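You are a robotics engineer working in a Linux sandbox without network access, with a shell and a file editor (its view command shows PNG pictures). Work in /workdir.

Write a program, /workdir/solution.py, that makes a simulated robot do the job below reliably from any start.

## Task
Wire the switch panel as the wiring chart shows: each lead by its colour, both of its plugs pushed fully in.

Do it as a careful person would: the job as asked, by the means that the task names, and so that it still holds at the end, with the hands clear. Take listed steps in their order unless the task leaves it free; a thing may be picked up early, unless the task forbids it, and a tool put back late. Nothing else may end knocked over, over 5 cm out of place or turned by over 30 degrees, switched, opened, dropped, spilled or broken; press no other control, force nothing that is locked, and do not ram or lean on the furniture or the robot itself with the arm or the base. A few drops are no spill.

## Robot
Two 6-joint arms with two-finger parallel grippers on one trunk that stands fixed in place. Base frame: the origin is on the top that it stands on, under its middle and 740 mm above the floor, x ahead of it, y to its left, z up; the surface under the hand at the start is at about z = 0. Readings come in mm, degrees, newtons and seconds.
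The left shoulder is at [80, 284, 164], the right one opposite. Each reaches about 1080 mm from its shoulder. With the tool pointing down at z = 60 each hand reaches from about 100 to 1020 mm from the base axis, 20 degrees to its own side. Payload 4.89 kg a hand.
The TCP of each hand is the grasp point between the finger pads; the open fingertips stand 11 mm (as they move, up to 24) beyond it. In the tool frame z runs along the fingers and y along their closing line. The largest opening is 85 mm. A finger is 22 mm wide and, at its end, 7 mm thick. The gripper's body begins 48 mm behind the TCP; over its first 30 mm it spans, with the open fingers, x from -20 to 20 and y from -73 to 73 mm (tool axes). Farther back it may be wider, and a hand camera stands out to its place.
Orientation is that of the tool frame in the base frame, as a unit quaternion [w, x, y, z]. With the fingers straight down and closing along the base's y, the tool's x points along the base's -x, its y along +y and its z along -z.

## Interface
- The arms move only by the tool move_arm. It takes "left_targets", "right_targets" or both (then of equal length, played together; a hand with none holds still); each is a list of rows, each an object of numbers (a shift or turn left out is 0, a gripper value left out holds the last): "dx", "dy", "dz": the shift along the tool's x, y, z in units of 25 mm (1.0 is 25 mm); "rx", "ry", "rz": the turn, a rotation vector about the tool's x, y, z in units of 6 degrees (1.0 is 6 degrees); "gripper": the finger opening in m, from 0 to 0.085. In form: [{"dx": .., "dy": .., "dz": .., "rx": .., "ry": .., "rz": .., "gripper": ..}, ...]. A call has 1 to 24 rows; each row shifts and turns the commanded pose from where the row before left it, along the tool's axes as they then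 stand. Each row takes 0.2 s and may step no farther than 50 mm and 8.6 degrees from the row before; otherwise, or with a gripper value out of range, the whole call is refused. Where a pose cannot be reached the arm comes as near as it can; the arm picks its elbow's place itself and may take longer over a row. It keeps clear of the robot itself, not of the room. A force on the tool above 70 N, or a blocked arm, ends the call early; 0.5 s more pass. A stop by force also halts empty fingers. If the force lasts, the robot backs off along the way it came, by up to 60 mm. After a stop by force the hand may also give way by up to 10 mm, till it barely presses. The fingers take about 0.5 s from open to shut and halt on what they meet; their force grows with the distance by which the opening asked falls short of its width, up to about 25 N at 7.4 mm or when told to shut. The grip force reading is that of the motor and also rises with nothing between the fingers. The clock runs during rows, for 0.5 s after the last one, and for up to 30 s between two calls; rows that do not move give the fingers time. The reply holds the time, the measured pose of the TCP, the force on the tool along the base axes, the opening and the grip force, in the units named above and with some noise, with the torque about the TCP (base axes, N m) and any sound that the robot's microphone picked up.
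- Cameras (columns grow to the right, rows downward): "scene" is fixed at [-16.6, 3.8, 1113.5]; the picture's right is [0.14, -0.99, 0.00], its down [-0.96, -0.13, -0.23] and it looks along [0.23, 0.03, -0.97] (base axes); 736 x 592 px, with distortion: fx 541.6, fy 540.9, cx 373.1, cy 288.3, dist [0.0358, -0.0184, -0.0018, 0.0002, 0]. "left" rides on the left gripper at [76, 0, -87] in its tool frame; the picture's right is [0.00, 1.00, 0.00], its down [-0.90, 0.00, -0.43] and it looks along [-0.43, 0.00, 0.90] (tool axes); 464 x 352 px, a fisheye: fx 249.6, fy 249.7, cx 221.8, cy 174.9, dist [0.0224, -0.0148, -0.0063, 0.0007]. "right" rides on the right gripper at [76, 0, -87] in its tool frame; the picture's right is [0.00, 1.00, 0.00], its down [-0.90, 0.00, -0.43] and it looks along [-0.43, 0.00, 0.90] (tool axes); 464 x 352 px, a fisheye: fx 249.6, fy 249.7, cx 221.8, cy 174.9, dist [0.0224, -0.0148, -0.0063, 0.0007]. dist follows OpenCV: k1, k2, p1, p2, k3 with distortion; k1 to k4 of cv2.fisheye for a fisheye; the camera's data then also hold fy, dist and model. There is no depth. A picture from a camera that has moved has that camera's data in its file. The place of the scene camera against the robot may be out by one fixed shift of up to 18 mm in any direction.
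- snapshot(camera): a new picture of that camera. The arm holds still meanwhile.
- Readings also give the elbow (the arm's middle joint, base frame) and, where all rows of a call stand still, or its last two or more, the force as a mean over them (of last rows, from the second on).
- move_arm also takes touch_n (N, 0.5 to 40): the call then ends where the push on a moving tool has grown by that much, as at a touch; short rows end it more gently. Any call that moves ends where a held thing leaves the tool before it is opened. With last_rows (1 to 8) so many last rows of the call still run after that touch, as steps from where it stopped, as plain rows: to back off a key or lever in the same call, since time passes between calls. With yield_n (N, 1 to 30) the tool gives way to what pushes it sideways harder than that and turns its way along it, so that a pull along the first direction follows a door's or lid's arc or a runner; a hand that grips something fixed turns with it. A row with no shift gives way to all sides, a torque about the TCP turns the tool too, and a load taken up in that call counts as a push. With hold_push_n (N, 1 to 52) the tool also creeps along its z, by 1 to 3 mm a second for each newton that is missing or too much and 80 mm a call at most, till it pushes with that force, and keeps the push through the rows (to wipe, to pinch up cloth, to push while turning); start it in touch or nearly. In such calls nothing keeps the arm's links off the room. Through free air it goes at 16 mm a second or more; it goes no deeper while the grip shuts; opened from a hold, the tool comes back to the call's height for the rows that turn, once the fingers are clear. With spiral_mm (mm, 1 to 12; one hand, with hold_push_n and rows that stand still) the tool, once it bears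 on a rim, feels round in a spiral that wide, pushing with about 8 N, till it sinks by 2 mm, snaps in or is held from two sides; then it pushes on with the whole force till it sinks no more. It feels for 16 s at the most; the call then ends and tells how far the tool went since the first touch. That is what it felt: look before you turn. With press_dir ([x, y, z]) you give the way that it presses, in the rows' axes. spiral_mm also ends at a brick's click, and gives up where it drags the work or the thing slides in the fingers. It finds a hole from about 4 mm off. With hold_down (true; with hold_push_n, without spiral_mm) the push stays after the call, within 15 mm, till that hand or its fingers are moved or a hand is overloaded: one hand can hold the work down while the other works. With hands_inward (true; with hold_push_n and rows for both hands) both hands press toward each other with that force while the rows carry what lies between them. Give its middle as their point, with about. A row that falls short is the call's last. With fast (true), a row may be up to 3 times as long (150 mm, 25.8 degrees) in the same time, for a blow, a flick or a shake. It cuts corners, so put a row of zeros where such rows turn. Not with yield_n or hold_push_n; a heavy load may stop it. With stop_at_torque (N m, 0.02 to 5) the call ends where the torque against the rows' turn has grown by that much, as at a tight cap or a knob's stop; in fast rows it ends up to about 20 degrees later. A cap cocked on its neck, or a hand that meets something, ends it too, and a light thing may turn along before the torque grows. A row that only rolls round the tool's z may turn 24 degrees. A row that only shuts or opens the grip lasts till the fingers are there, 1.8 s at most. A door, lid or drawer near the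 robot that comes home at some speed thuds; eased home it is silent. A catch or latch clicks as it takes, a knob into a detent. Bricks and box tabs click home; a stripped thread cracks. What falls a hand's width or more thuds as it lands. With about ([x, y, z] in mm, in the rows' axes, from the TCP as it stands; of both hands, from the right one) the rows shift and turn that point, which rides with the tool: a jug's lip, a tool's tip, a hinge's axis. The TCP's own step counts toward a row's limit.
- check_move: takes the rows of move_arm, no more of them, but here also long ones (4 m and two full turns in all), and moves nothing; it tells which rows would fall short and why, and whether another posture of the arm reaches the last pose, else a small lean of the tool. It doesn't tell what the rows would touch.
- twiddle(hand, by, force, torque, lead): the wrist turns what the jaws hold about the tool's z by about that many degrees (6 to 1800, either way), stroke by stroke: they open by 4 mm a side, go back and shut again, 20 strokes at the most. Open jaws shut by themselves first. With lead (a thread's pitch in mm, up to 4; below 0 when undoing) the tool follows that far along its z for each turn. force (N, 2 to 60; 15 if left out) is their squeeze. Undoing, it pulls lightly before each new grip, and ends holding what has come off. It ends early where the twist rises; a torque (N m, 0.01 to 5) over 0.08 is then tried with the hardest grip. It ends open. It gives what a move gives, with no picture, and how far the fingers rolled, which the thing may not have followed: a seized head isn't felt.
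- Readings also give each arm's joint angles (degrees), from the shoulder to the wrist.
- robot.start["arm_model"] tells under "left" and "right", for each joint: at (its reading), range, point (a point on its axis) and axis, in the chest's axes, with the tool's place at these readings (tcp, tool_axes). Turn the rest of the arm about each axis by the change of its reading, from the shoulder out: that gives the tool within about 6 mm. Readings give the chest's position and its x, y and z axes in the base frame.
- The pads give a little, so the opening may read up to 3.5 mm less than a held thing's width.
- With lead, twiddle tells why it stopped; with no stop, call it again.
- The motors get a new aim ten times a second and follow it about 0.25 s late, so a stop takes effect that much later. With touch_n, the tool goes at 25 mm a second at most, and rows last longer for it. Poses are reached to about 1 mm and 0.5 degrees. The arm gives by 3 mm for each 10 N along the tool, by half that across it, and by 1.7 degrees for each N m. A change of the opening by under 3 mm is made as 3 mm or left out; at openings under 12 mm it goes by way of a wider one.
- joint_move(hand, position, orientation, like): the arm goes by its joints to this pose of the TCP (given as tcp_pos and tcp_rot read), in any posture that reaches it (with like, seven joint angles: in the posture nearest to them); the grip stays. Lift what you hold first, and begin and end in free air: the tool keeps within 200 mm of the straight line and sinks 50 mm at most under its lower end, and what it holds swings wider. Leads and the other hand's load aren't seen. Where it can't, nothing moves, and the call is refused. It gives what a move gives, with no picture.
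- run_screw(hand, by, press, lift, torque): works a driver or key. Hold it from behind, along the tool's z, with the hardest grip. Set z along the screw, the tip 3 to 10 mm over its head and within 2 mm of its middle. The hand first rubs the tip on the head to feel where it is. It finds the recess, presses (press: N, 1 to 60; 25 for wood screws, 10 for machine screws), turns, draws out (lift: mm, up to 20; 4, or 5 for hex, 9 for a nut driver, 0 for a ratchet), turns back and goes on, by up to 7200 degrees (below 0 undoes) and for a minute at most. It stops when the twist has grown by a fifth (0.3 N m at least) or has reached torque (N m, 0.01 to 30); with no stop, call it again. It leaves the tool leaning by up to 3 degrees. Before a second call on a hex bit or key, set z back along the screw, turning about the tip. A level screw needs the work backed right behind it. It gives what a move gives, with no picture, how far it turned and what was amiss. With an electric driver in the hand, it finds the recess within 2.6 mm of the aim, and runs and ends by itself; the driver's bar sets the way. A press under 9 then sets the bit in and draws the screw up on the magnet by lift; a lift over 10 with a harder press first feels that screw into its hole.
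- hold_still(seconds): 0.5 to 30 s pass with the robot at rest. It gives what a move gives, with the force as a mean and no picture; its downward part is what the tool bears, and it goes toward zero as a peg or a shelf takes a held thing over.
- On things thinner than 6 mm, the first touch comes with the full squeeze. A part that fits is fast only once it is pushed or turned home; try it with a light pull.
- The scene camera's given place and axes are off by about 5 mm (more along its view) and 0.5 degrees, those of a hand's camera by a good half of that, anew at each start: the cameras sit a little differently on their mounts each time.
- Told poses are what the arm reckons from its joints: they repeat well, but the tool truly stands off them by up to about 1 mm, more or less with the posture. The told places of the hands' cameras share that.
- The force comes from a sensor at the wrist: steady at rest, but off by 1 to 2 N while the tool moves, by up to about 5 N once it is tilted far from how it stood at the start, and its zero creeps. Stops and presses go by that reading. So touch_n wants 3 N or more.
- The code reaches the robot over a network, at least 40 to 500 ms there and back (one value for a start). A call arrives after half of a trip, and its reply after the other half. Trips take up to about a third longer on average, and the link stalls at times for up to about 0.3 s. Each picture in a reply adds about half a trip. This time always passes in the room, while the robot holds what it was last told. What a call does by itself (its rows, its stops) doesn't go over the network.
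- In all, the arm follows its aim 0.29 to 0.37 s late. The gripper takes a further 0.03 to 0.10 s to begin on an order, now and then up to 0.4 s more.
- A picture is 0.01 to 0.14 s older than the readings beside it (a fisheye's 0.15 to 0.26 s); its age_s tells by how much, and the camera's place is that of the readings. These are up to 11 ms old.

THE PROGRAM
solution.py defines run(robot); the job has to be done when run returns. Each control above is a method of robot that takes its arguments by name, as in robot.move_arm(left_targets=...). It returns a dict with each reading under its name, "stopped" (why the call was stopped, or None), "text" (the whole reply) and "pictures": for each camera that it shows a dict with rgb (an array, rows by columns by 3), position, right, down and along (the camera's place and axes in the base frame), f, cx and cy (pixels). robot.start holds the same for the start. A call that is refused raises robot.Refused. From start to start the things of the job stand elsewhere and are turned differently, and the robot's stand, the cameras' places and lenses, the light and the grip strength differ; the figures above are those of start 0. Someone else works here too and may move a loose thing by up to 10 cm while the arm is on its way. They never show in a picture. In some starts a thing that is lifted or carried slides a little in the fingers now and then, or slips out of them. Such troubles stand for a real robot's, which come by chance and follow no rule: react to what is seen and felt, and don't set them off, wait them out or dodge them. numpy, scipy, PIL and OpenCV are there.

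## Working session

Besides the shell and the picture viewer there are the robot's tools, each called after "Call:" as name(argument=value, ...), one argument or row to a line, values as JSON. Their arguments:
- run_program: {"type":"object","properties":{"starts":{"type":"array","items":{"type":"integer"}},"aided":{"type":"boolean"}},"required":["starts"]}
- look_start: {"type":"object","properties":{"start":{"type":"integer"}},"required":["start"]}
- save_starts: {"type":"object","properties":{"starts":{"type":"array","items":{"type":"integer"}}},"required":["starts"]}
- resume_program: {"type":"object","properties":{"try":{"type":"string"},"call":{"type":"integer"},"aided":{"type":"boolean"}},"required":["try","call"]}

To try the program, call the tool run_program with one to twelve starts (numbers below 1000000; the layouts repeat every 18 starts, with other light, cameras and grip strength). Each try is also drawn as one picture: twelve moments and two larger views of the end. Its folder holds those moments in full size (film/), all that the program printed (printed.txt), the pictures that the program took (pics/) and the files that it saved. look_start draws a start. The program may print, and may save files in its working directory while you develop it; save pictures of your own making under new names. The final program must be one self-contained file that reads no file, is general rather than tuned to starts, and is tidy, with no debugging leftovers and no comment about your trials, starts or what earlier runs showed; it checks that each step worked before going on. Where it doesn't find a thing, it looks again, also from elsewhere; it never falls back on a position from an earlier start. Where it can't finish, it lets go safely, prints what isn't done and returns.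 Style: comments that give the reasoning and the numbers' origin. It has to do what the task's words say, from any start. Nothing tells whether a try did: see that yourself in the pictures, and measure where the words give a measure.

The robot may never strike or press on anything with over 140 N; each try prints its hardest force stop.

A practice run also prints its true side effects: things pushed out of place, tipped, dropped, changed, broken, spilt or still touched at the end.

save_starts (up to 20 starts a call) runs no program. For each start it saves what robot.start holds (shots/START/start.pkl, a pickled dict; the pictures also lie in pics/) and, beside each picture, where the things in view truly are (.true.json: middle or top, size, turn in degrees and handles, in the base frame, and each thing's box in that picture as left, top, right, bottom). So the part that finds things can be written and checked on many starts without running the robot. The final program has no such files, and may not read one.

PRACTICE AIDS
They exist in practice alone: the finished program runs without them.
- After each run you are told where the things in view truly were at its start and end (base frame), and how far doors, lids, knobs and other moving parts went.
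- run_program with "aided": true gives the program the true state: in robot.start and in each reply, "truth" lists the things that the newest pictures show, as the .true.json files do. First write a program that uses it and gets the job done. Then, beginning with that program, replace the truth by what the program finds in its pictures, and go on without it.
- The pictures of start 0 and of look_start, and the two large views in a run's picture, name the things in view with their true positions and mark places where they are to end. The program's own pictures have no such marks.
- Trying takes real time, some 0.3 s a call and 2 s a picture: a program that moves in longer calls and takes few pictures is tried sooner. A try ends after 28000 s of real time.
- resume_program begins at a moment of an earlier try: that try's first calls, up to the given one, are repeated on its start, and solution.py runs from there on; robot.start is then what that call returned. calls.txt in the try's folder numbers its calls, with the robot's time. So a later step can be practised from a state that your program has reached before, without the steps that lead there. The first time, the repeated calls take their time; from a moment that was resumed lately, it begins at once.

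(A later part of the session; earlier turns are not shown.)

```bash
cd /workdir && ls && wc -l src/* && cat src/a_head.py src/b_arm.py src/c_rig.py
```

```text
__pycache__
build.sh
dev.py
exp_base.py
inhand.py
lib0.py
m.py
mkset.py
mont.py
p.sh
pics
q.py
res.py
runs
set.pkl
shots
solution.py
src
start0
t1.py
t10.py
t11.py
t12.py
t2.py
t3.py
t4.py
t5.py
t6.py
t7.py
t8.py
t9.py
v
  172 src/a_head.py
  104 src/b_arm.py
  155 src/c_rig.py
   75 src/d_panel.py
  231 src/e_plug.py
  418 src/f_job.py
   25 src/x_survey.py
   54 src/y_debug.py
 1234 total
"""Wire the switch panel as its chart shows."""
import itertools
from collections import namedtuple

import cv2
import numpy as np
from scipy.optimize import least_squares, linear_sum_assignment
from scipy.spatial.transform import Rotation

# Lengths are in mm, angles in degrees, forces in N.

# The legend of the wiring chart.
WIRING = {
    "brown": ("MAINS L", "SWITCH 1"),
    "red": ("SWITCH 2", "BOARD L"),
    "blue": ("MAINS N", "BOARD N"),
    "orange": ("BOARD M1", "CUT-OUT 1"),
    "yellow": ("CUT-OUT 2", "MOTOR A"),
    "purple": ("BOARD M2", "MOTOR B"),
}

# The panel, triangulated from hand-camera pictures. Its frame lies on the bench
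# under the middle of the BOARD row, x toward the chart, y toward MAINS.
SOCKET_TOP = 30.0
SOCKETS = {
    "MAINS L": (-38, 112), "MAINS N": (0, 112),
    "SWITCH 1": (-78, 61), "SWITCH 2": (-78, 23),
    "CUT-OUT 1": (-78, -37), "CUT-OUT 2": (-78, -75),
    "MOTOR A": (-28, -114), "MOTOR B": (10, -114),
    "BOARD M2": (0, 57), "BOARD L": (0, 19), "BOARD M1": (0, -19), "BOARD N": (0, -57),
}
SOCKET_POINTS = np.array([(x, y, SOCKET_TOP) for x, y in SOCKETS.values()])

# A plug, along its axis from the middle of its square body.
PLUG_WIDTH = 12.0
PLUG_FACE = 12.0
PLUG_TIP = 24.0
PLUG_BOOT = -22.0

# The hand, in its tool frame.
FINGERTIP = np.array([0.0, 0.0, 23.5])
CAMERA = np.array([76.0, 0.0, -87.0])

HANDS = ("left", "right")
SIDE = {"left": 1.0, "right": -1.0}
OTHER = {"left": "right", "right": "left"}
UP = np.array([0.0, 0.0, 1.0])


class Trouble(Exception):
    """A step did not work; the caller decides how to go on."""


# ---------------------------------------------------------------- geometry

def unit(v):
    v = np.asarray(v, float)
    return v / (np.linalg.norm(v, axis=-1, keepdims=True) + 1e-12)


def wrap(angle, period=360.0):
    return (angle + period / 2) % period - period / 2


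def heading(azimuth):
    return np.array([np.cos(np.radians(azimuth)), np.sin(np.radians(azimuth)), 0.0])


def azimuth_of(v):
    return float(np.degrees(np.arctan2(v[1], v[0])))


def turn(vector):
    """Rotation matrix of a rotation vector in degrees."""
    return cv2.Rodrigues(np.radians(np.asarray(vector, float)))[0]


def turn_vector(matrix):
    return np.degrees(Rotation.from_matrix(matrix).as_rotvec())


def grid(xs, ys, z):
    return np.stack(np.broadcast_arrays(xs[:, None], ys[None, :], float(z)), -1)


class Pose(namedtuple("Pose", "p R")):
    """A frame: its origin, and its axes as columns."""

    def out(self, points):
        return np.asarray(points, float) @ self.R.T + self.p

    def into(self, points):
        return (np.asarray(points, float) - self.p) @ self.R

    def then(self, inner):
        return Pose(self.out(inner.p), self.R @ inner.R)

    def seen_from(self, frame):
        return Pose(frame.into(self.p), frame.R.T @ self.R)

    def shifted(self, shift):
        return Pose(self.p + shift, self.R)


def tool_axes(azimuth, pitch=0.0):
    """Fingers down with the camera on the side `azimuth`, then swung toward that side by `pitch`."""
    x = heading(azimuth)
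    return np.column_stack([x, np.cross(-UP, x), -UP]) @ turn([0, pitch, 0])


def placing(local, point, axes):
    """The tool pose with these axes that has its point `local` at `point`."""
    return Pose(np.asarray(point, float) - axes @ local, axes)


def aiming(point, distance, axes, off_axis=12.0):
    """The tool pose whose camera sees `point`, `off_axis` from the tool's z (the fingers are at 30)."""
    sight = turn([0, -off_axis, 0])[:, 2]
    return placing(CAMERA + distance * sight, point, axes)


# ----------------------------------------------------------------- cameras

class View:
    """A hand camera's picture with its fisheye geometry."""

    def __init__(self, picture, mount=np.zeros(6)):
        self.rgb = np.ascontiguousarray(picture["rgb"])
        axes = np.column_stack([picture["right"], picture["down"], picture["along"]])
        self.told = Pose(np.array(picture["position"], float), Rotation.from_matrix(axes).as_matrix())
        self.focal = np.array([picture["f"], picture["fy"]])
        self.centre = np.array([picture["cx"], picture["cy"]])
        self.series = np.r_[np.asarray(picture["dist"], float)[3::-1], 1.0]
        self.remount(mount)

    def remount(self, mount):
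        """Correct the told pose by the mount's error: a shift and a turn in the camera's axes."""
        self.pose = self.told.then(Pose(mount[:3], turn(mount[3:])))

    def project(self, points):
        q = self.pose.into(points)
        r = np.hypot(q[..., 0], q[..., 1]) + 1e-9
        angle = np.arctan2(r, q[..., 2])
        scale = angle * np.polyval(self.series, np.minimum(angle, 1.3) ** 2) / r
        return q[..., :2] * scale[..., None] * self.focal + self.centre

    def rays(self, pixels):
        m = (np.asarray(pixels, float) - self.centre) / self.focal
        angle = radius = np.linalg.norm(m, axis=-1, keepdims=True) + 1e-9
        for _ in range(6):
            angle = radius / np.polyval(self.series, angle ** 2)
        return np.concatenate([m * np.sin(angle) / radius, np.cos(angle)], -1) @ self.pose.R.T

    def on_level(self, pixels, z):
        rays = self.rays(pixels)
        return self.pose.p + rays * (z - self.pose.p[2]) / rays[..., 2:]

    def sample(self, points, image=None):
        """The picture's values at points of the room; zero outside of it."""
        return pixels_at(self.rgb if image is None else image, self.project(points))

    def shows(self, points, margin=6):
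        u, v = np.moveaxis(self.project(points), -1, 0)
        return (u > margin) & (u < self.rgb.shape[1] - margin) & (v > margin) & (v < self.rgb.shape[0] - margin)


def pixels_at(image, pixels):
    flat = pixels.astype(np.float32).reshape(-1, pixels.shape[-2], 2)
    values = cv2.remap(image.astype(np.float32, copy=False), flat[..., 0], flat[..., 1], cv2.INTER_LINEAR)
    return values.reshape(pixels.shape[:-1] + image.shape[2:])


# ------------------------------------------------------ arms and obstacles

def balls(start, end, radius, count):
    return np.column_stack([np.linspace(start, end, count), np.full(count, float(radius))])


def gap(a, b):
    """The least distance between two sets of balls (rows of x, y, z, radius)."""
    return float((np.linalg.norm(a[:, None, :3] - b[None, :, :3], axis=-1) - a[:, None, 3] - b[None, :, 3]).min())


# The hand as balls, fingers nearly shut. The robot's own guard leaves the cameras
# out and lets one hand meet the other, so these are checked here.
HAND_BALLS = np.vstack(
    [balls((0, s * 14, 12), (0, s * 18, -18), 13, 3) for s in (1, -1)]      # fingers
    + [balls((0, s * 26, -36), (0, s * 45, -66), 19, 3) for s in (1, -1)]   # their linkage
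    + [balls((0, 0, -90), (0, 0, -265), 43, 6),                             # body and last wrist link
       balls((50, 0, -116), (65, 0, -113), 12, 2),                          # camera bracket
       balls((82, 0, -100), (82, 0, -100), 23, 1)])                         # camera
# The mast between the arms: foot, foot plate and the pole that leans back.
MAST_BALLS = np.vstack([balls((0, 0, 15), (0, 0, 15), 52, 1), balls((-90, 0, 95), (75, 0, 95), 33, 7),
                        balls((0, 0, 100), (-190, 0, 900), 22, 25)])


def hand_balls(pose, opening):
    local = HAND_BALLS[:, :3].copy()
    # The fingers move out by half the opening, the far end of their linkage by a third of that.
    local[:, 1] += np.sign(local[:, 1]) * (opening - PLUG_WIDTH) * np.interp(local[:, 2], (-66, -18), (0.17, 0.5))
    return np.column_stack([pose.out(local), HAND_BALLS[:, 3]])


class Arm:
    """Closed-form kinematics of one arm, elbow up, with its sizes from robot.start["arm_model"]."""

    def __init__(self, model, chest):
        points, axes = np.array(model["point"], float), np.array(model["axis"], float)
        across = axes[1]

        def length(a, b):
            return float(np.linalg.norm(np.cross(a - b, across)))

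        self.base = np.asarray(chest, float) + points[0]
        self.offset = float((points[5] - points[0]) @ across)
        self.upper = length(points[3], points[1])
        self.fore = length(points[4], points[3])
        self.link = abs(float((points[6] - points[5]) @ axes[5]))
        self.hand = abs(float((np.array(model["tcp"]) - points[5]) @ axes[6]))
        self.most_bend = model["range"][3][1] - 3.0
        self.most_roll = model["range"][6][1] - 2.0

    def wrist(self, pose):
        """Wrist centre, the azimuth of the arm's plane, the axis of the fifth joint and the tool's roll."""
        x, _, z = pose.R.T
        centre = pose.p - self.hand * z
        out = centre - self.base
        share = np.clip(self.offset / np.hypot(out[0], out[1]), -1, 1)
        swing = azimuth_of(out) - np.degrees(np.arcsin(share))
        fifth = unit(np.cross(heading(swing + 90), z))
        roll = np.degrees(np.arctan2(np.cross(x, fifth) @ z, x @ fifth))
        return centre, swing, fifth, roll

    def shape(self, pose, opening):
        """The arm as balls (its root, the moving rest) and its clearance from itself; None out of reach."""
        centre, swing, fifth, roll = self.wrist(pose)
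        ahead, side = heading(swing), heading(swing + 90) * self.offset
        fourth = centre + self.link * fifth - side
        r, h = (fourth - self.base) @ ahead, fourth[2] - self.base[2]
        span = np.hypot(r, h)
        bend = (span ** 2 - self.upper ** 2 - self.fore ** 2) / (2 * self.upper * self.fore)
        if abs(roll) > self.most_roll or r < 0 or not np.cos(np.radians(self.most_bend)) < bend < 0.97:
            return None
        rise = np.arctan2(h, r) + np.arccos((span ** 2 + self.upper ** 2 - self.fore ** 2) / (2 * span * self.upper))
        elbow = self.base + self.upper * (np.cos(rise) * ahead + np.sin(rise) * UP)
        root = np.vstack([balls(self.base * (1, 1, 0.2), self.base, 72, 4),
                          balls(self.base, self.base + 1.15 * side, 66, 4),
                          balls(self.base + side, elbow + side, 55, 10)])
        hand = hand_balls(pose, opening)
        wrist = np.vstack([balls(fourth - 0.2 * side, fourth + side, 44, 5),
                           balls(fourth + side + 20 * fifth, centre, 44, 4)])
        fore = np.vstack([balls(elbow + 1.1 * side, elbow, 66, 4), balls(elbow, fourth, 45, 10)])
        own = min(gap(np.vstack([hand, wrist]), root), gap(hand, fore))
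        return root, np.vstack([hand, wrist, fore]), own

    def line(self, start, end, step, step_turn):
        """Poses from start to end: straight, and turning the way that the wrist's stop allows."""
        spins, tilts = [], []
        for pose in (start, end):
            axis = np.cross(-UP, pose.R[:, 2])
            tilt = unit(axis) * np.degrees(np.arctan2(np.linalg.norm(axis), -pose.R[2, 2]))
            _, swing, _, roll = self.wrist(pose)
            near = 180 + swing + roll
            spins.append(near + wrap(azimuth_of(turn(-tilt) @ pose.R[:, 0]) - near))
            tilts.append(tilt)
        tips = start.out(FINGERTIP), end.out(FINGERTIP)
        angle = abs(spins[1] - spins[0]) + np.linalg.norm(tilts[1] - tilts[0])
        count = max(np.linalg.norm(tips[1] - tips[0]) / step, angle / step_turn)

        def at(t):
            axes = turn(tilts[0] + t * (tilts[1] - tilts[0])) @ tool_axes(spins[0] + t * (spins[1] - spins[0]))
            return placing(FINGERTIP, tips[0] + t * (tips[1] - tips[0]), axes)

        return at, count


def box_distance(points, low, high):
    beyond = np.maximum(np.subtract(low, points), np.subtract(points, high))
    return np.linalg.norm(np.maximum(beyond, 0), axis=-1) + np.minimum(beyond.max(-1), 0)


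# The chart is a board that leans back; its frame lies at the middle of its foot, z up its face.
CHART_LEAN = turn([0, 28, 0])
CHART_BOX = (0, -212, 0), (170, 212, 302)
PANEL_LOW, PANEL_HIGH = (-122, -158), (62, 158)
PLUG_ROOF = 66.0     # the boots of seated plugs
CORD_ROOF = 110.0    # plugged cords flop over and stay under this


class Rig:
    """Moves the hands along checked routes and takes their pictures."""

    def __init__(self, robot):
        self.robot, self.state = robot, robot.start
        self.arms = {h: Arm(self.state["arm_model"][h], self.state["chest position"]) for h in HANDS}
        self.mount = {h: np.zeros(6) for h in HANDS}
        self.panel = self.chart = None
        self.sounds = []

    def pose(self, hand):
        w, x, y, z = self.state[hand + "_tcp_rot"]
        return Pose(np.array(self.state[hand + "_tcp_pos"], float), Rotation.from_quat([x, y, z, w]).as_matrix())

    def poses(self):
        return {hand: self.pose(hand) for hand in HANDS}

    def width(self, hand):
        return self.state[hand + "_gripper_width"]

    def force(self, hand):
        return np.array(self.state[hand + "_ft_force"], float)

    def shift(self, hand, offsets, **options):
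        """Lead the commanded pose through these offsets from where it is, a row for each."""
        steps = np.diff(np.vstack([np.zeros(3), offsets]), axis=0) @ self.pose(hand).R
        self.send({hand: [row(Pose(step, np.eye(3))) for step in steps]}, **options)

    def look(self, hand):
        return View(self.robot.snapshot(camera=hand)["pictures"][hand], self.mount[hand])

    def wait(self, seconds):
        self.state = self.robot.hold_still(seconds=seconds)

    def send(self, rows, **options):
        self.state = self.robot.move_arm(**{hand + "_targets": r for hand, r in rows.items()}, **options)
        self.sounds += [word for line in self.state["text"].splitlines() if line.startswith("heard")
                        for word in ("snap", "pop") if word in line]

    def grip(self, openings):
        self.send({hand: [{"gripper": opening / 1000}] for hand, opening in openings.items()})

    def clearance(self, poses, roof=CORD_ROOF, openings=None):
        """The least room of these arms from themselves, each other, the mast, the chart and the panel."""
        room, bodies = [], []
        for hand, pose in poses.items():
            shape = self.arms[hand].shape(pose, (openings or {}).get(hand, self.width(hand)))
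            if shape is None:
                return -1000.0
            root, limbs, own = shape
            bodies.append(np.vstack([root, limbs]))
            centres, radii = limbs[:, :3], limbs[:, 3]
            room += [own, gap(bodies[-1], MAST_BALLS)]
            if self.chart is not None:
                room.append((box_distance(self.chart.into(centres), *CHART_BOX) - radii).min())
            if self.panel is not None:
                room.append((box_distance(self.panel.into(centres), (*PANEL_LOW, -999), (*PANEL_HIGH, roof)) - radii).min())
        if len(bodies) == 2:
            room.append(gap(*bodies))
        return float(min(room))

    def path(self, start, goals, step, step_turn):
        lines = {h: self.arms[h].line(start[h], goal, step, step_turn) for h, goal in goals.items()}
        count = max(1, int(np.ceil(max(n for _, n in lines.values()))))
        return [{h: at(i / count) for h, (at, _) in lines.items()} for i in range(count + 1)]

    def route_clearance(self, route, roof=CORD_ROOF, hopeless=-np.inf):
        here, room = self.poses(), np.inf
        for goals in route:
            for poses in self.path(here, goals, 25, 10):
                room = min(room, self.clearance({**here, **poses}, roof))
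                if room <= hopeless:
                    return room
            here = {**here, **goals}
        return room

    def move(self, goals, step=40.0, step_turn=8.0, rest=0, **options):
        """Go straight to the goals; `rest` rows at the end let the arm settle for a picture."""
        path = self.path(self.poses(), goals, step, step_turn)
        rows = {h: [row(b[h].seen_from(a[h])) for a, b in zip(path, path[1:])] + [{}] * rest for h in goals}
        for first in range(0, len(path) - 1 + rest, 24):
            self.send({h: r[first:first + 24] for h, r in rows.items()}, **options)
            if self.state["stopped"]:
                raise Trouble(self.state["stopped"])
            for hand, aim in path[min(first + 24, len(path) - 1)].items():
                miss = self.pose(hand).seen_from(aim)
                if np.linalg.norm(miss.p) > 8 or np.linalg.norm(turn_vector(miss.R)) > 4:
                    raise Trouble(f"the {hand} hand fell short")

    def routes(self, goals):
        """Ways to the goals, the plainest first: straight, raised, by the front, and one hand after the other."""
        here = self.poses()

        def raised(poses, height):
            return {h: poses[h].shifted(UP * max(0.0, height - poses[h].p[2])) for h in goals}

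        yield [goals]
        for height in (150, 260, 340):
            yield [raised(here, height), raised(goals, height), goals]
        for inward in (120, 0):
            places = {h: self.arms[h].base * (1, 1, 0) + (330, -SIDE[h] * inward, max(340, here[h].p[2])) for h in goals}
            hubs = [{h: Pose(places[h], poses[h].R) for h in goals} for poses in (here, goals)]
            square = [{h: Pose(places[h], tool_axes(180)) for h in goals}]
            for middle in (square, hubs):
                yield [raised(here, 150), *middle, raised(goals, 150), goals]
                yield [*middle, goals]

    def best_route(self, goals, roof=CORD_ROOF):
        """The first route that is about as clear as its ends, else the clearest, and its clearance."""
        here = self.poses()
        enough = min(12.0, self.clearance(here, roof) - 1, self.clearance({**here, **goals}, roof) - 1)
        routes = self.routes(goals)
        if len(goals) == 2:
            alone = {h: list(self.routes({h: goals[h]})) for h in HANDS}
            routes = itertools.chain(routes, (a + b for h in HANDS for a in alone[h] for b in alone[OTHER[h]]))
        best, most = None, -np.inf
        for route in routes:
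            room = self.route_clearance(route, roof, most)
            if room > most:
                best, most = route, room
            if room >= enough:
                break
        return best, most

    def travel(self, goals, roof=CORD_ROOF, **options):
        route, room = self.best_route(goals, roof)
        if room < min(0.0, self.clearance(self.poses(), roof) - 1):
            raise Trouble("no clear way for the arm")
        for leg in route[:-1]:
            if any(np.linalg.norm(leg[h].out(CAMERA) - self.pose(h).out(CAMERA)) > 3 for h in leg):
                self.move(leg, **{**options, "rest": 0})
        self.move(route[-1], **options)

    def parking(self, hand):
        return Pose(self.arms[hand].base + (340, 0, 190), tool_axes(180))


def row(step):
    return {key: float(value) for key, value in
            zip(("dx", "dy", "dz", "rx", "ry", "rz"), np.r_[step.p / 25, turn_vector(step.R) / 6])}
```

```bash
cd /workdir && cat src/d_panel.py src/e_plug.py
```

```text
# ------------------------------------------------------- finding the panel

def ring_match(view, points, pitch):
    """How much each place of a level grid looks like a socket: a brass ring of 11 mm round a dark hole."""
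    patch = view.sample(points)
    brass = np.ascontiguousarray(patch[..., 0] - 0.8 * patch[..., 2])
    half = int(round(6.5 / pitch))
    offsets = np.arange(-half, half + 1) * pitch
    radius = np.hypot(offsets[:, None], offsets[None, :])
    ring = (np.tanh((radius - 2.7) / 0.9) - np.tanh((radius - 5.3) / 0.9)).astype(np.float32)
    return np.pad(cv2.matchTemplate(brass, ring, cv2.TM_CCOEFF_NORMED), half)


def find_panel(view):
    """The panel's pose by the pattern of its twelve sockets, or None."""
    xs, ys = np.arange(0.0, 620), np.arange(-400.0, 400)
    match = ring_match(view, grid(xs, ys, SOCKET_TOP), 1.0)
    match = cv2.GaussianBlur(cv2.dilate(np.maximum(match, 0), np.ones((3, 3))), (0, 0), 0.7)
    padded = np.pad(match, 130)
    best, panel = 0.45, None    # the true pattern scores 0.6 or more on average, chance about 0.35
    for yaw in np.arange(-40.0, 41):
        axes = turn([0, 0, yaw])
        shifts = np.rint(SOCKET_POINTS @ axes.T).astype(int) + 130
        score = sum(padded[i:i + len(xs), j:j + len(ys)] for i, j, _ in shifts) / len(shifts)
        i, j = np.unravel_index(score.argmax(), score.shape)
        if score[i, j] > best:
            best, panel = score[i, j], Pose(np.array([xs[i], ys[j], 0.0]), axes)
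    return panel


def sight_sockets(view, panel, reach):
    """The sockets seen within `reach` of where they should be: their numbers and pixels."""
    numbers, pixels = [], []
    pitch = 0.25
    offsets = np.arange(-reach - 6.5, reach + 6.6, pitch)
    for number, point in enumerate(panel.out(SOCKET_POINTS)):
        if not view.shows(point, 12):
            continue
        match = ring_match(view, point + grid(offsets, offsets, 0), pitch)
        i, j = np.unravel_index(match.argmax(), match.shape)
        if match[i, j] > 0.62 and max(abs(offsets[i]), abs(offsets[j])) < reach - pitch:
            place = offsets[[i, j]] + pitch * np.array([vertex(*match[i - 1:i + 2, j]), vertex(*match[i, j - 1:j + 2])])
            numbers.append(number)
            pixels.append(view.project(point + np.r_[place, 0]))
    return np.array(numbers, int), np.array(pixels).reshape(-1, 2)


def vertex(before, peak, after):
    return 0.5 * (before - after) / (before - 2 * peak + after - 1e-9)


def calibrate(views, panel):
    """Fit the panel's pose and both cameras' mount errors to the sockets in (hand, view) pairs."""
    def unpack(x):
        mounts = {"left": x[4:10], "right": x[10:16]}
        for hand, view in views:
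            view.remount(mounts[hand])
        return Pose(x[:3], turn([0, 0, x[3]])), mounts

    def misfit(x, sights):
        sockets = unpack(x)[0].out(SOCKET_POINTS)
        errors = [(view.project(sockets[n]) - pixels).ravel() / 0.3 for (_, view), (n, pixels) in zip(views, sights)]
        # The panel lies on the bench at z = 0; the mounts are off by some 2 mm and 0.3 degrees.
        return np.concatenate(errors + [x[2:3] / 0.3, x[4:] / np.tile(np.repeat([2.0, 0.3], 3), 2)])

    x = np.r_[panel.p, azimuth_of(panel.R[:, 0]), np.zeros(12)]
    for reach in (10, 3):
        panel = unpack(x)[0]
        sights = [sight_sockets(view, panel, reach) for _, view in views]
        if any(sum(len(n) for (h, _), (n, _) in zip(views, sights) if h == hand) < 12 for hand in HANDS):
            raise Trouble("too few sockets seen")
        x = least_squares(misfit, x, args=(sights,), loss="soft_l1").x
    return unpack(x)


# ----------------------------------------- finding the chart and the plugs

def tint(rgb):
    """A colour without its brightness: red less green, and green less blue."""
    rgb = np.asarray(rgb, np.float32)
    return (rgb[..., :2] - rgb[..., 1:]) / (rgb.max(-1, keepdims=True) + 15)


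# Tints sampled from hand-camera pictures, from shade to overexposure.
TINTS = {
    "brown": [(0.31, 0.15), (0.38, 0.18), (0.45, 0.21)],
    "red": [(0.50, 0.05), (0.62, 0.04), (0.75, 0.04)],
    "orange": [(0.53, 0.29), (0.43, 0.27), (0.36, 0.35), (0.24, 0.33), (0.12, 0.43)],
    "yellow": [(0.20, 0.62), (0.12, 0.50), (0.02, 0.66), (0.00, 0.47)],
    "blue": [(-0.17, -0.33), (-0.20, -0.45), (-0.28, -0.36), (-0.26, -0.52)],
    "purple": [(0.22, -0.33), (0.36, -0.42), (0.34, -0.55)],
}
BENCH_TINT = (0.11, 0.14)
# Grey parts, the bench, the cream block, the arms' caps and the circuit board.
DULL_TINTS = [(0, 0), BENCH_TINT, (0.05, 0.25), (-0.2, -0.12), (-0.5, 0.3)]
# Brown has the hue of orange, and orange burns out to yellow. What tells them apart
# is a lying plug's red, green and blue as shares of those of the bench beside it.
SHARES = {
    "brown": (0.89, 0.55, 0.41), "red": (1.35, 0.44, 0.46), "orange": (1.55, 1.0, 0.55),
    "yellow": (1.5, 1.45, 0.52), "blue": (0.35, 0.78, 1.72), "purple": (0.94, 0.55, 1.47),
}


def nearest(tints, samples):
    return np.linalg.norm(tints[..., None, :] - np.asarray(samples, np.float32), axis=-1).min(-1)


def likeness(rgb, colour):
    """From 0 to 1: how much each pixel has this lead's colour."""
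    tints = tint(rgb)
    own, dull = nearest(tints, TINTS[colour]), nearest(tints, DULL_TINTS)
    return np.clip(2 * dull / (dull + own) - 0.5, 0, 1) * np.clip(2 - own / 0.12, 0, 1)


# The colour squares of the chart's legend, in the chart's frame.
LEGEND = {"brown": (0, 191, 71), "red": (0, 191, 47), "blue": (0, 191, 23),
          "orange": (0, -13, 71), "yellow": (0, -13, 47), "purple": (0, -13, 23)}


def find_chart(views, panel):
    """The chart's pose, by the colour squares of its legend, or None."""
    feet = panel.out(grid(np.arange(60.0, 320, 4), np.arange(-240.0, 240, 4), 0))
    maps = [{c: cv2.GaussianBlur(likeness(view.rgb, c), (0, 0), 2) for c in LEGEND} for view in views]
    best, chart = 3.0, None     # more than one column of three has to fit
    for yaw in np.arange(-30.0, 31, 1.5):
        axes = panel.R @ turn([0, 0, yaw]) @ CHART_LEAN
        score = sum(np.max([view.sample(feet + axes @ square, m[c]) for view, m in zip(views, maps)], 0)
                    for c, square in LEGEND.items())
        if score.max() > best:
            best, chart = score.max(), Pose(feet.reshape(-1, 3)[score.argmax()], axes)
    return chart


Sighting = namedtuple("Sighting", "pose score misfits crowding")


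def plug_axes(axis):
    """A plug's frame: z toward the pin, y level."""
    side = unit(np.cross(UP, axis) + (0, 1e-6, 0))
    return np.column_stack([np.cross(side, axis), side, axis])


def colour_misfits(plug, bench):
    """How badly each lead's colour explains a plug's, allowing for gloss, shade and burnt-out channels."""
    gains = np.exp(np.linspace(-0.6, 0.4, 41))[:, None]
    misfits = {}
    for colour, share in SHARES.items():
        red, green, blue = np.log((np.minimum(gains * share * bench, 254) + 30) / (plug + 30)).T
        # Hue is far surer than brightness, so the ratio of red to green counts most.
        errors = [2.5 * (red - green), 0.6 * (blue - green), green, 0.5 * np.log(gains[:, 0])]
        misfits[colour] = float(np.linalg.norm(errors, axis=0).min())
    return misfits


def lying_plugs(view, panel, chart):
    """All plugs that one picture shows lying on the bench."""
    pitch, level = 1.5, PLUG_WIDTH / 2
    places = grid(np.arange(-60, 700, pitch), np.arange(-650, 650, pitch), level)
    top = view.sample(places)
    sight = places - view.pose.p
    eye, ends = chart.into(view.pose.p), chart.into(places)
    crossing = eye + (ends - eye) * (eye[0] / (eye[0] - ends[..., :1] + 1e-9))
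    on_chart = (ends[..., 0] > 0) & (abs(crossing[..., 1]) < CHART_BOX[1][1])
    on_panel = box_distance(panel.into(places)[..., :2], PANEL_LOW, PANEL_HIGH) < 0
    usable = view.shows(places) & (unit(sight)[..., 2] < -0.6) & ~on_chart & ~on_panel
    if usable.sum() < 500:
        return []
    tints = tint(top)
    bench = np.median(tints[usable & (top[..., 1] >= np.median(top[usable][:, 1]))], 0)
    dull = [bench, bench / 2, (0, 0)]
    vivid = cv2.GaussianBlur(nearest(tints, dull), (0, 0), 1.0)
    # A body stays vivid over 7 mm across; a cord does not.
    thick = cv2.GaussianBlur(cv2.erode(vivid, cv2.getStructuringElement(cv2.MORPH_ELLIPSE, (5, 5))), (0, 0), 2.0)
    peaks = usable & (thick > 0.07) & (thick == cv2.dilate(thick, np.ones((9, 9))))

    along, across = np.arange(-44.0, 31), np.arange(-16.0, 17)
    a, c = along[8:-8, None], abs(across[None, 4:-4])
    half_width = np.interp(a, (-23, -13, -12, 12, 13), (2, 3.8, 6.8, 6.8, -1))
    outline = cv2.GaussianBlur(np.clip(half_width - c + 0.5, 0, 1).astype(np.float32), (0, 0), 1.0)
    frames = [plug_axes(heading(yaw)) for yaw in range(0, 360, 6)]
    patches = np.array([along[:, None, None] * f[:, 2] + across[None, :, None] * f[:, 1] for f in frames])
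    found = []
    for place in places[peaks][np.argsort(-thick[peaks])[:30]]:
        colours = view.sample(place + patches)
        own = np.median(tint(colours[0, 41:48, 13:20]).reshape(-1, 2), 0) - bench
        offsets = tint(colours) - bench
        share = offsets @ own / (own @ own)
        aside = np.linalg.norm(offsets - share[..., None] * own, axis=-1)
        member = (np.clip(share, 0, 1) * np.clip(2 - aside / 0.15, 0, 1)).astype(np.float32)
        scores = np.array([cv2.matchTemplate(m, outline, cv2.TM_CCOEFF_NORMED) for m in member])
        k, i, j = np.unravel_index(scores.argmax(), scores.shape)
        pose = Pose(place + frames[k] @ (0, j - 4, i - 8), frames[k])
        body = np.median(colours[k, i + 28:i + 45, j + 9:j + 16].reshape(-1, 3), 0)
        around = colours.reshape(-1, 3)[::7]
        beside = np.median(around[np.argsort(nearest(tint(around), [bench]))[:len(around) // 2]], 0)
        # Whatever else is vivid where the fingers will close would be pinched along.
        zone = np.s_[k, i + 24:i + 49]
        foreign = (nearest(tint(colours[zone]), dull) > 0.17) & (aside[zone] > 0.2)
        foreign |= (member[zone] > 0.5) & (abs(across - (j - 4)) > 10)
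        found.append(Sighting(pose, float(scores.max()), colour_misfits(body, beside + 1), float(foreign.mean())))
    return distinct([s for s in found if s.score > 0.8 and min(s.misfits.values()) < 0.6])


def distinct(sightings):
    """Of sightings of the same plug, the best."""
    kept = []
    for sighting in sorted(sightings, key=lambda s: 0.3 * min(s.misfits.values()) - s.score):
        if all(np.linalg.norm(sighting.pose.p - other.pose.p) > 11 for other in kept):
            kept.append(sighting)
    return kept


# The body with its rounded edges, and the boot with the start of the cord, as corners of convex shapes.
BODY_CORNERS = np.array([np.multiply(signs, size) for signs in itertools.product((1, -1), repeat=3)
                         for size in ((6, 4.9, 10.9), (4.9, 6, 10.9), (4.9, 4.9, 12))])
BOOT_CORNERS = np.array([radius * heading(a) + z * UP for a in range(0, 360, 45)
                         for radius, z in ((3.9, -PLUG_FACE), (2.0, PLUG_BOOT - 3))])


def outline_distance(view, plug, pixels, shapes=(BODY_CORNERS, BOOT_CORNERS)):
    """How many pixels each pixel lies outside the plug's outline."""
    distances = []
    for corners in shapes:
        points = view.project(plug.out(corners))
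        hull = points[cv2.convexHull(points.astype(np.float32), returnPoints=False)[:, 0]]
        normals = unit(np.roll(hull, -1, 0) - hull)[:, ::-1] * (1, -1)
        distances.append((pixels @ normals.T - (hull * normals).sum(1)).max(1))
    return np.min(distances, 0)


def rough_plug(colour, views, low, high):
    """The likeliest place and axis of a plug inside a box, from pictures taken at different places."""
    places = np.stack(np.meshgrid(*[np.arange(a, b + 1, 2.5) for a, b in zip(low, high)], indexing="ij"), -1)
    maps = [likeness(view.rgb, colour) for view in views]
    scores = []
    for view, image in zip(views, maps):
        scale = view.focal[0] / np.linalg.norm(np.add(low, high) / 2 - view.pose.p)
        blob = cv2.GaussianBlur(image, (0, 0), 4.5 * scale) - cv2.GaussianBlur(image, (0, 0), 18 * scale)
        scores.append(view.sample(places, blob))
    score = np.min(scores, 0) + 0.5 * np.mean(scores, 0)
    if np.min(scores, 0).flat[score.argmax()] < 0.25:    # a plug gives about 0.6, a cord 0.2
        return None
    centre = places.reshape(-1, 3)[score.argmax()]
    # Along the true axis the body, boot and cord are coloured and the pin is not.
    stations = np.array([-30, -25, -20, -15, -10, -5, 5, 10, 17, 21])
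    weights = np.array([0.5, 1, 1, 1, 1, 1, 1, 1, -1.5, -1.5])
    axes = np.array([np.cos(dip) * heading(a) - np.sin(dip) * UP for dip in np.radians(np.arange(-24, 90, 6))
                     for a in np.arange(0, 360, 6 / np.cos(dip))])
    points = centre + axes[:, None] * stations[:, None]
    fit = sum(view.sample(points, cv2.GaussianBlur(image, (0, 0), 1.5)) @ weights for view, image in zip(views, maps))
    return Pose(centre, plug_axes(axes[fit.argmax()]))


def typical(tints, count):
    """A few tints that stand for all of these."""
    centres = [np.median(tints, 0)]
    for _ in range(count - 1):
        centres.append(tints[np.argsort(nearest(tints, centres))[int(0.93 * len(tints))]])
    return centres


def plug_pixels(view, plug, colour, learn):
    """The pixels round a plug and how much each is part of it; `learn` takes the tints from the picture."""
    ends = view.project(plug.out(np.vstack([BODY_CORNERS, BOOT_CORNERS])))
    low = np.maximum(ends.min(0) - 9, 0).astype(int)
    high = np.minimum(ends.max(0) + 9, view.rgb.shape[1::-1]).astype(int)
    if (high - low < 12).any():
        raise Trouble("the plug is out of the picture")
    pixels = np.stack(np.meshgrid(np.arange(low[0], high[0]), np.arange(low[1], high[1])), -1).reshape(-1, 2)
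    outside = outline_distance(view, plug, pixels)
    from_body = outline_distance(view, plug, pixels, (BODY_CORNERS,))
    near, far = (np.linalg.norm(pixels - view.project(plug.out(UP * z)), axis=1) for z in (PLUG_BOOT + 2, PLUG_BOOT))
    keep = (outside < 7) & ((near < far) | (from_body < 1))
    pixels, outside = pixels[keep], outside[keep]
    rgb = view.rgb[pixels[:, 1], pixels[:, 0]]
    member = likeness(rgb, colour)
    tints = tint(rgb)
    inner, outer = tints[(outside < -1.5) & (member > 0.3)], tints[(outside > 2.5)]
    if learn and min(len(inner), len(outer)) > 20:
        own, rest = nearest(tints, typical(inner, 3)), nearest(tints, typical(outer, 4))
        member = np.clip(1.4 * rest / (rest + own + 1e-6) - 0.2, 0, 1)
    return pixels.astype(float), member


def fit_plug(colour, views, plug, rolls=(0,)):
    """Fit a plug's pose to its outlines. Also gives the share of the outline's area that does not fit."""
    def moved(x, start):
        return start.then(Pose(x[:3], turn(x[3:6])))

    def misfit(x, start, data):
        pose = moved(x, start)
        # x[6] swells the outline: colour bleeds a little across an edge.
        return np.concatenate([0.5 - 0.5 * np.tanh((outline_distance(view, pose, pixels) - x[6]) / 1.3) - member
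                               for view, (pixels, member) in zip(views, data)] + [x[:6] * 0.01, x[6:] * 2])

    for learn in (False, True):
        data = [plug_pixels(view, plug, colour, learn) for view in views]
        starts = [plug.then(Pose(np.zeros(3), turn([0, 0, roll]))) for roll in (rolls if learn else (0,))]
        fits = [least_squares(misfit, np.zeros(7), args=(start, data), loss="soft_l1", f_scale=0.3, max_nfev=25,
                              x_scale=(1, 1, 1, 4, 4, 8, 0.5), ftol=1e-4) for start in starts]
        fit, start = min(zip(fits, starts), key=lambda pair: pair[0].cost)
        plug = moved(fit.x, start)
    parts = np.split(fit.fun, np.cumsum([len(member) for _, member in data]))
    return plug, max(float((abs(part) > 0.5).sum() / ((part + member).sum() + 1)) for part, (_, member) in zip(parts, data))
```

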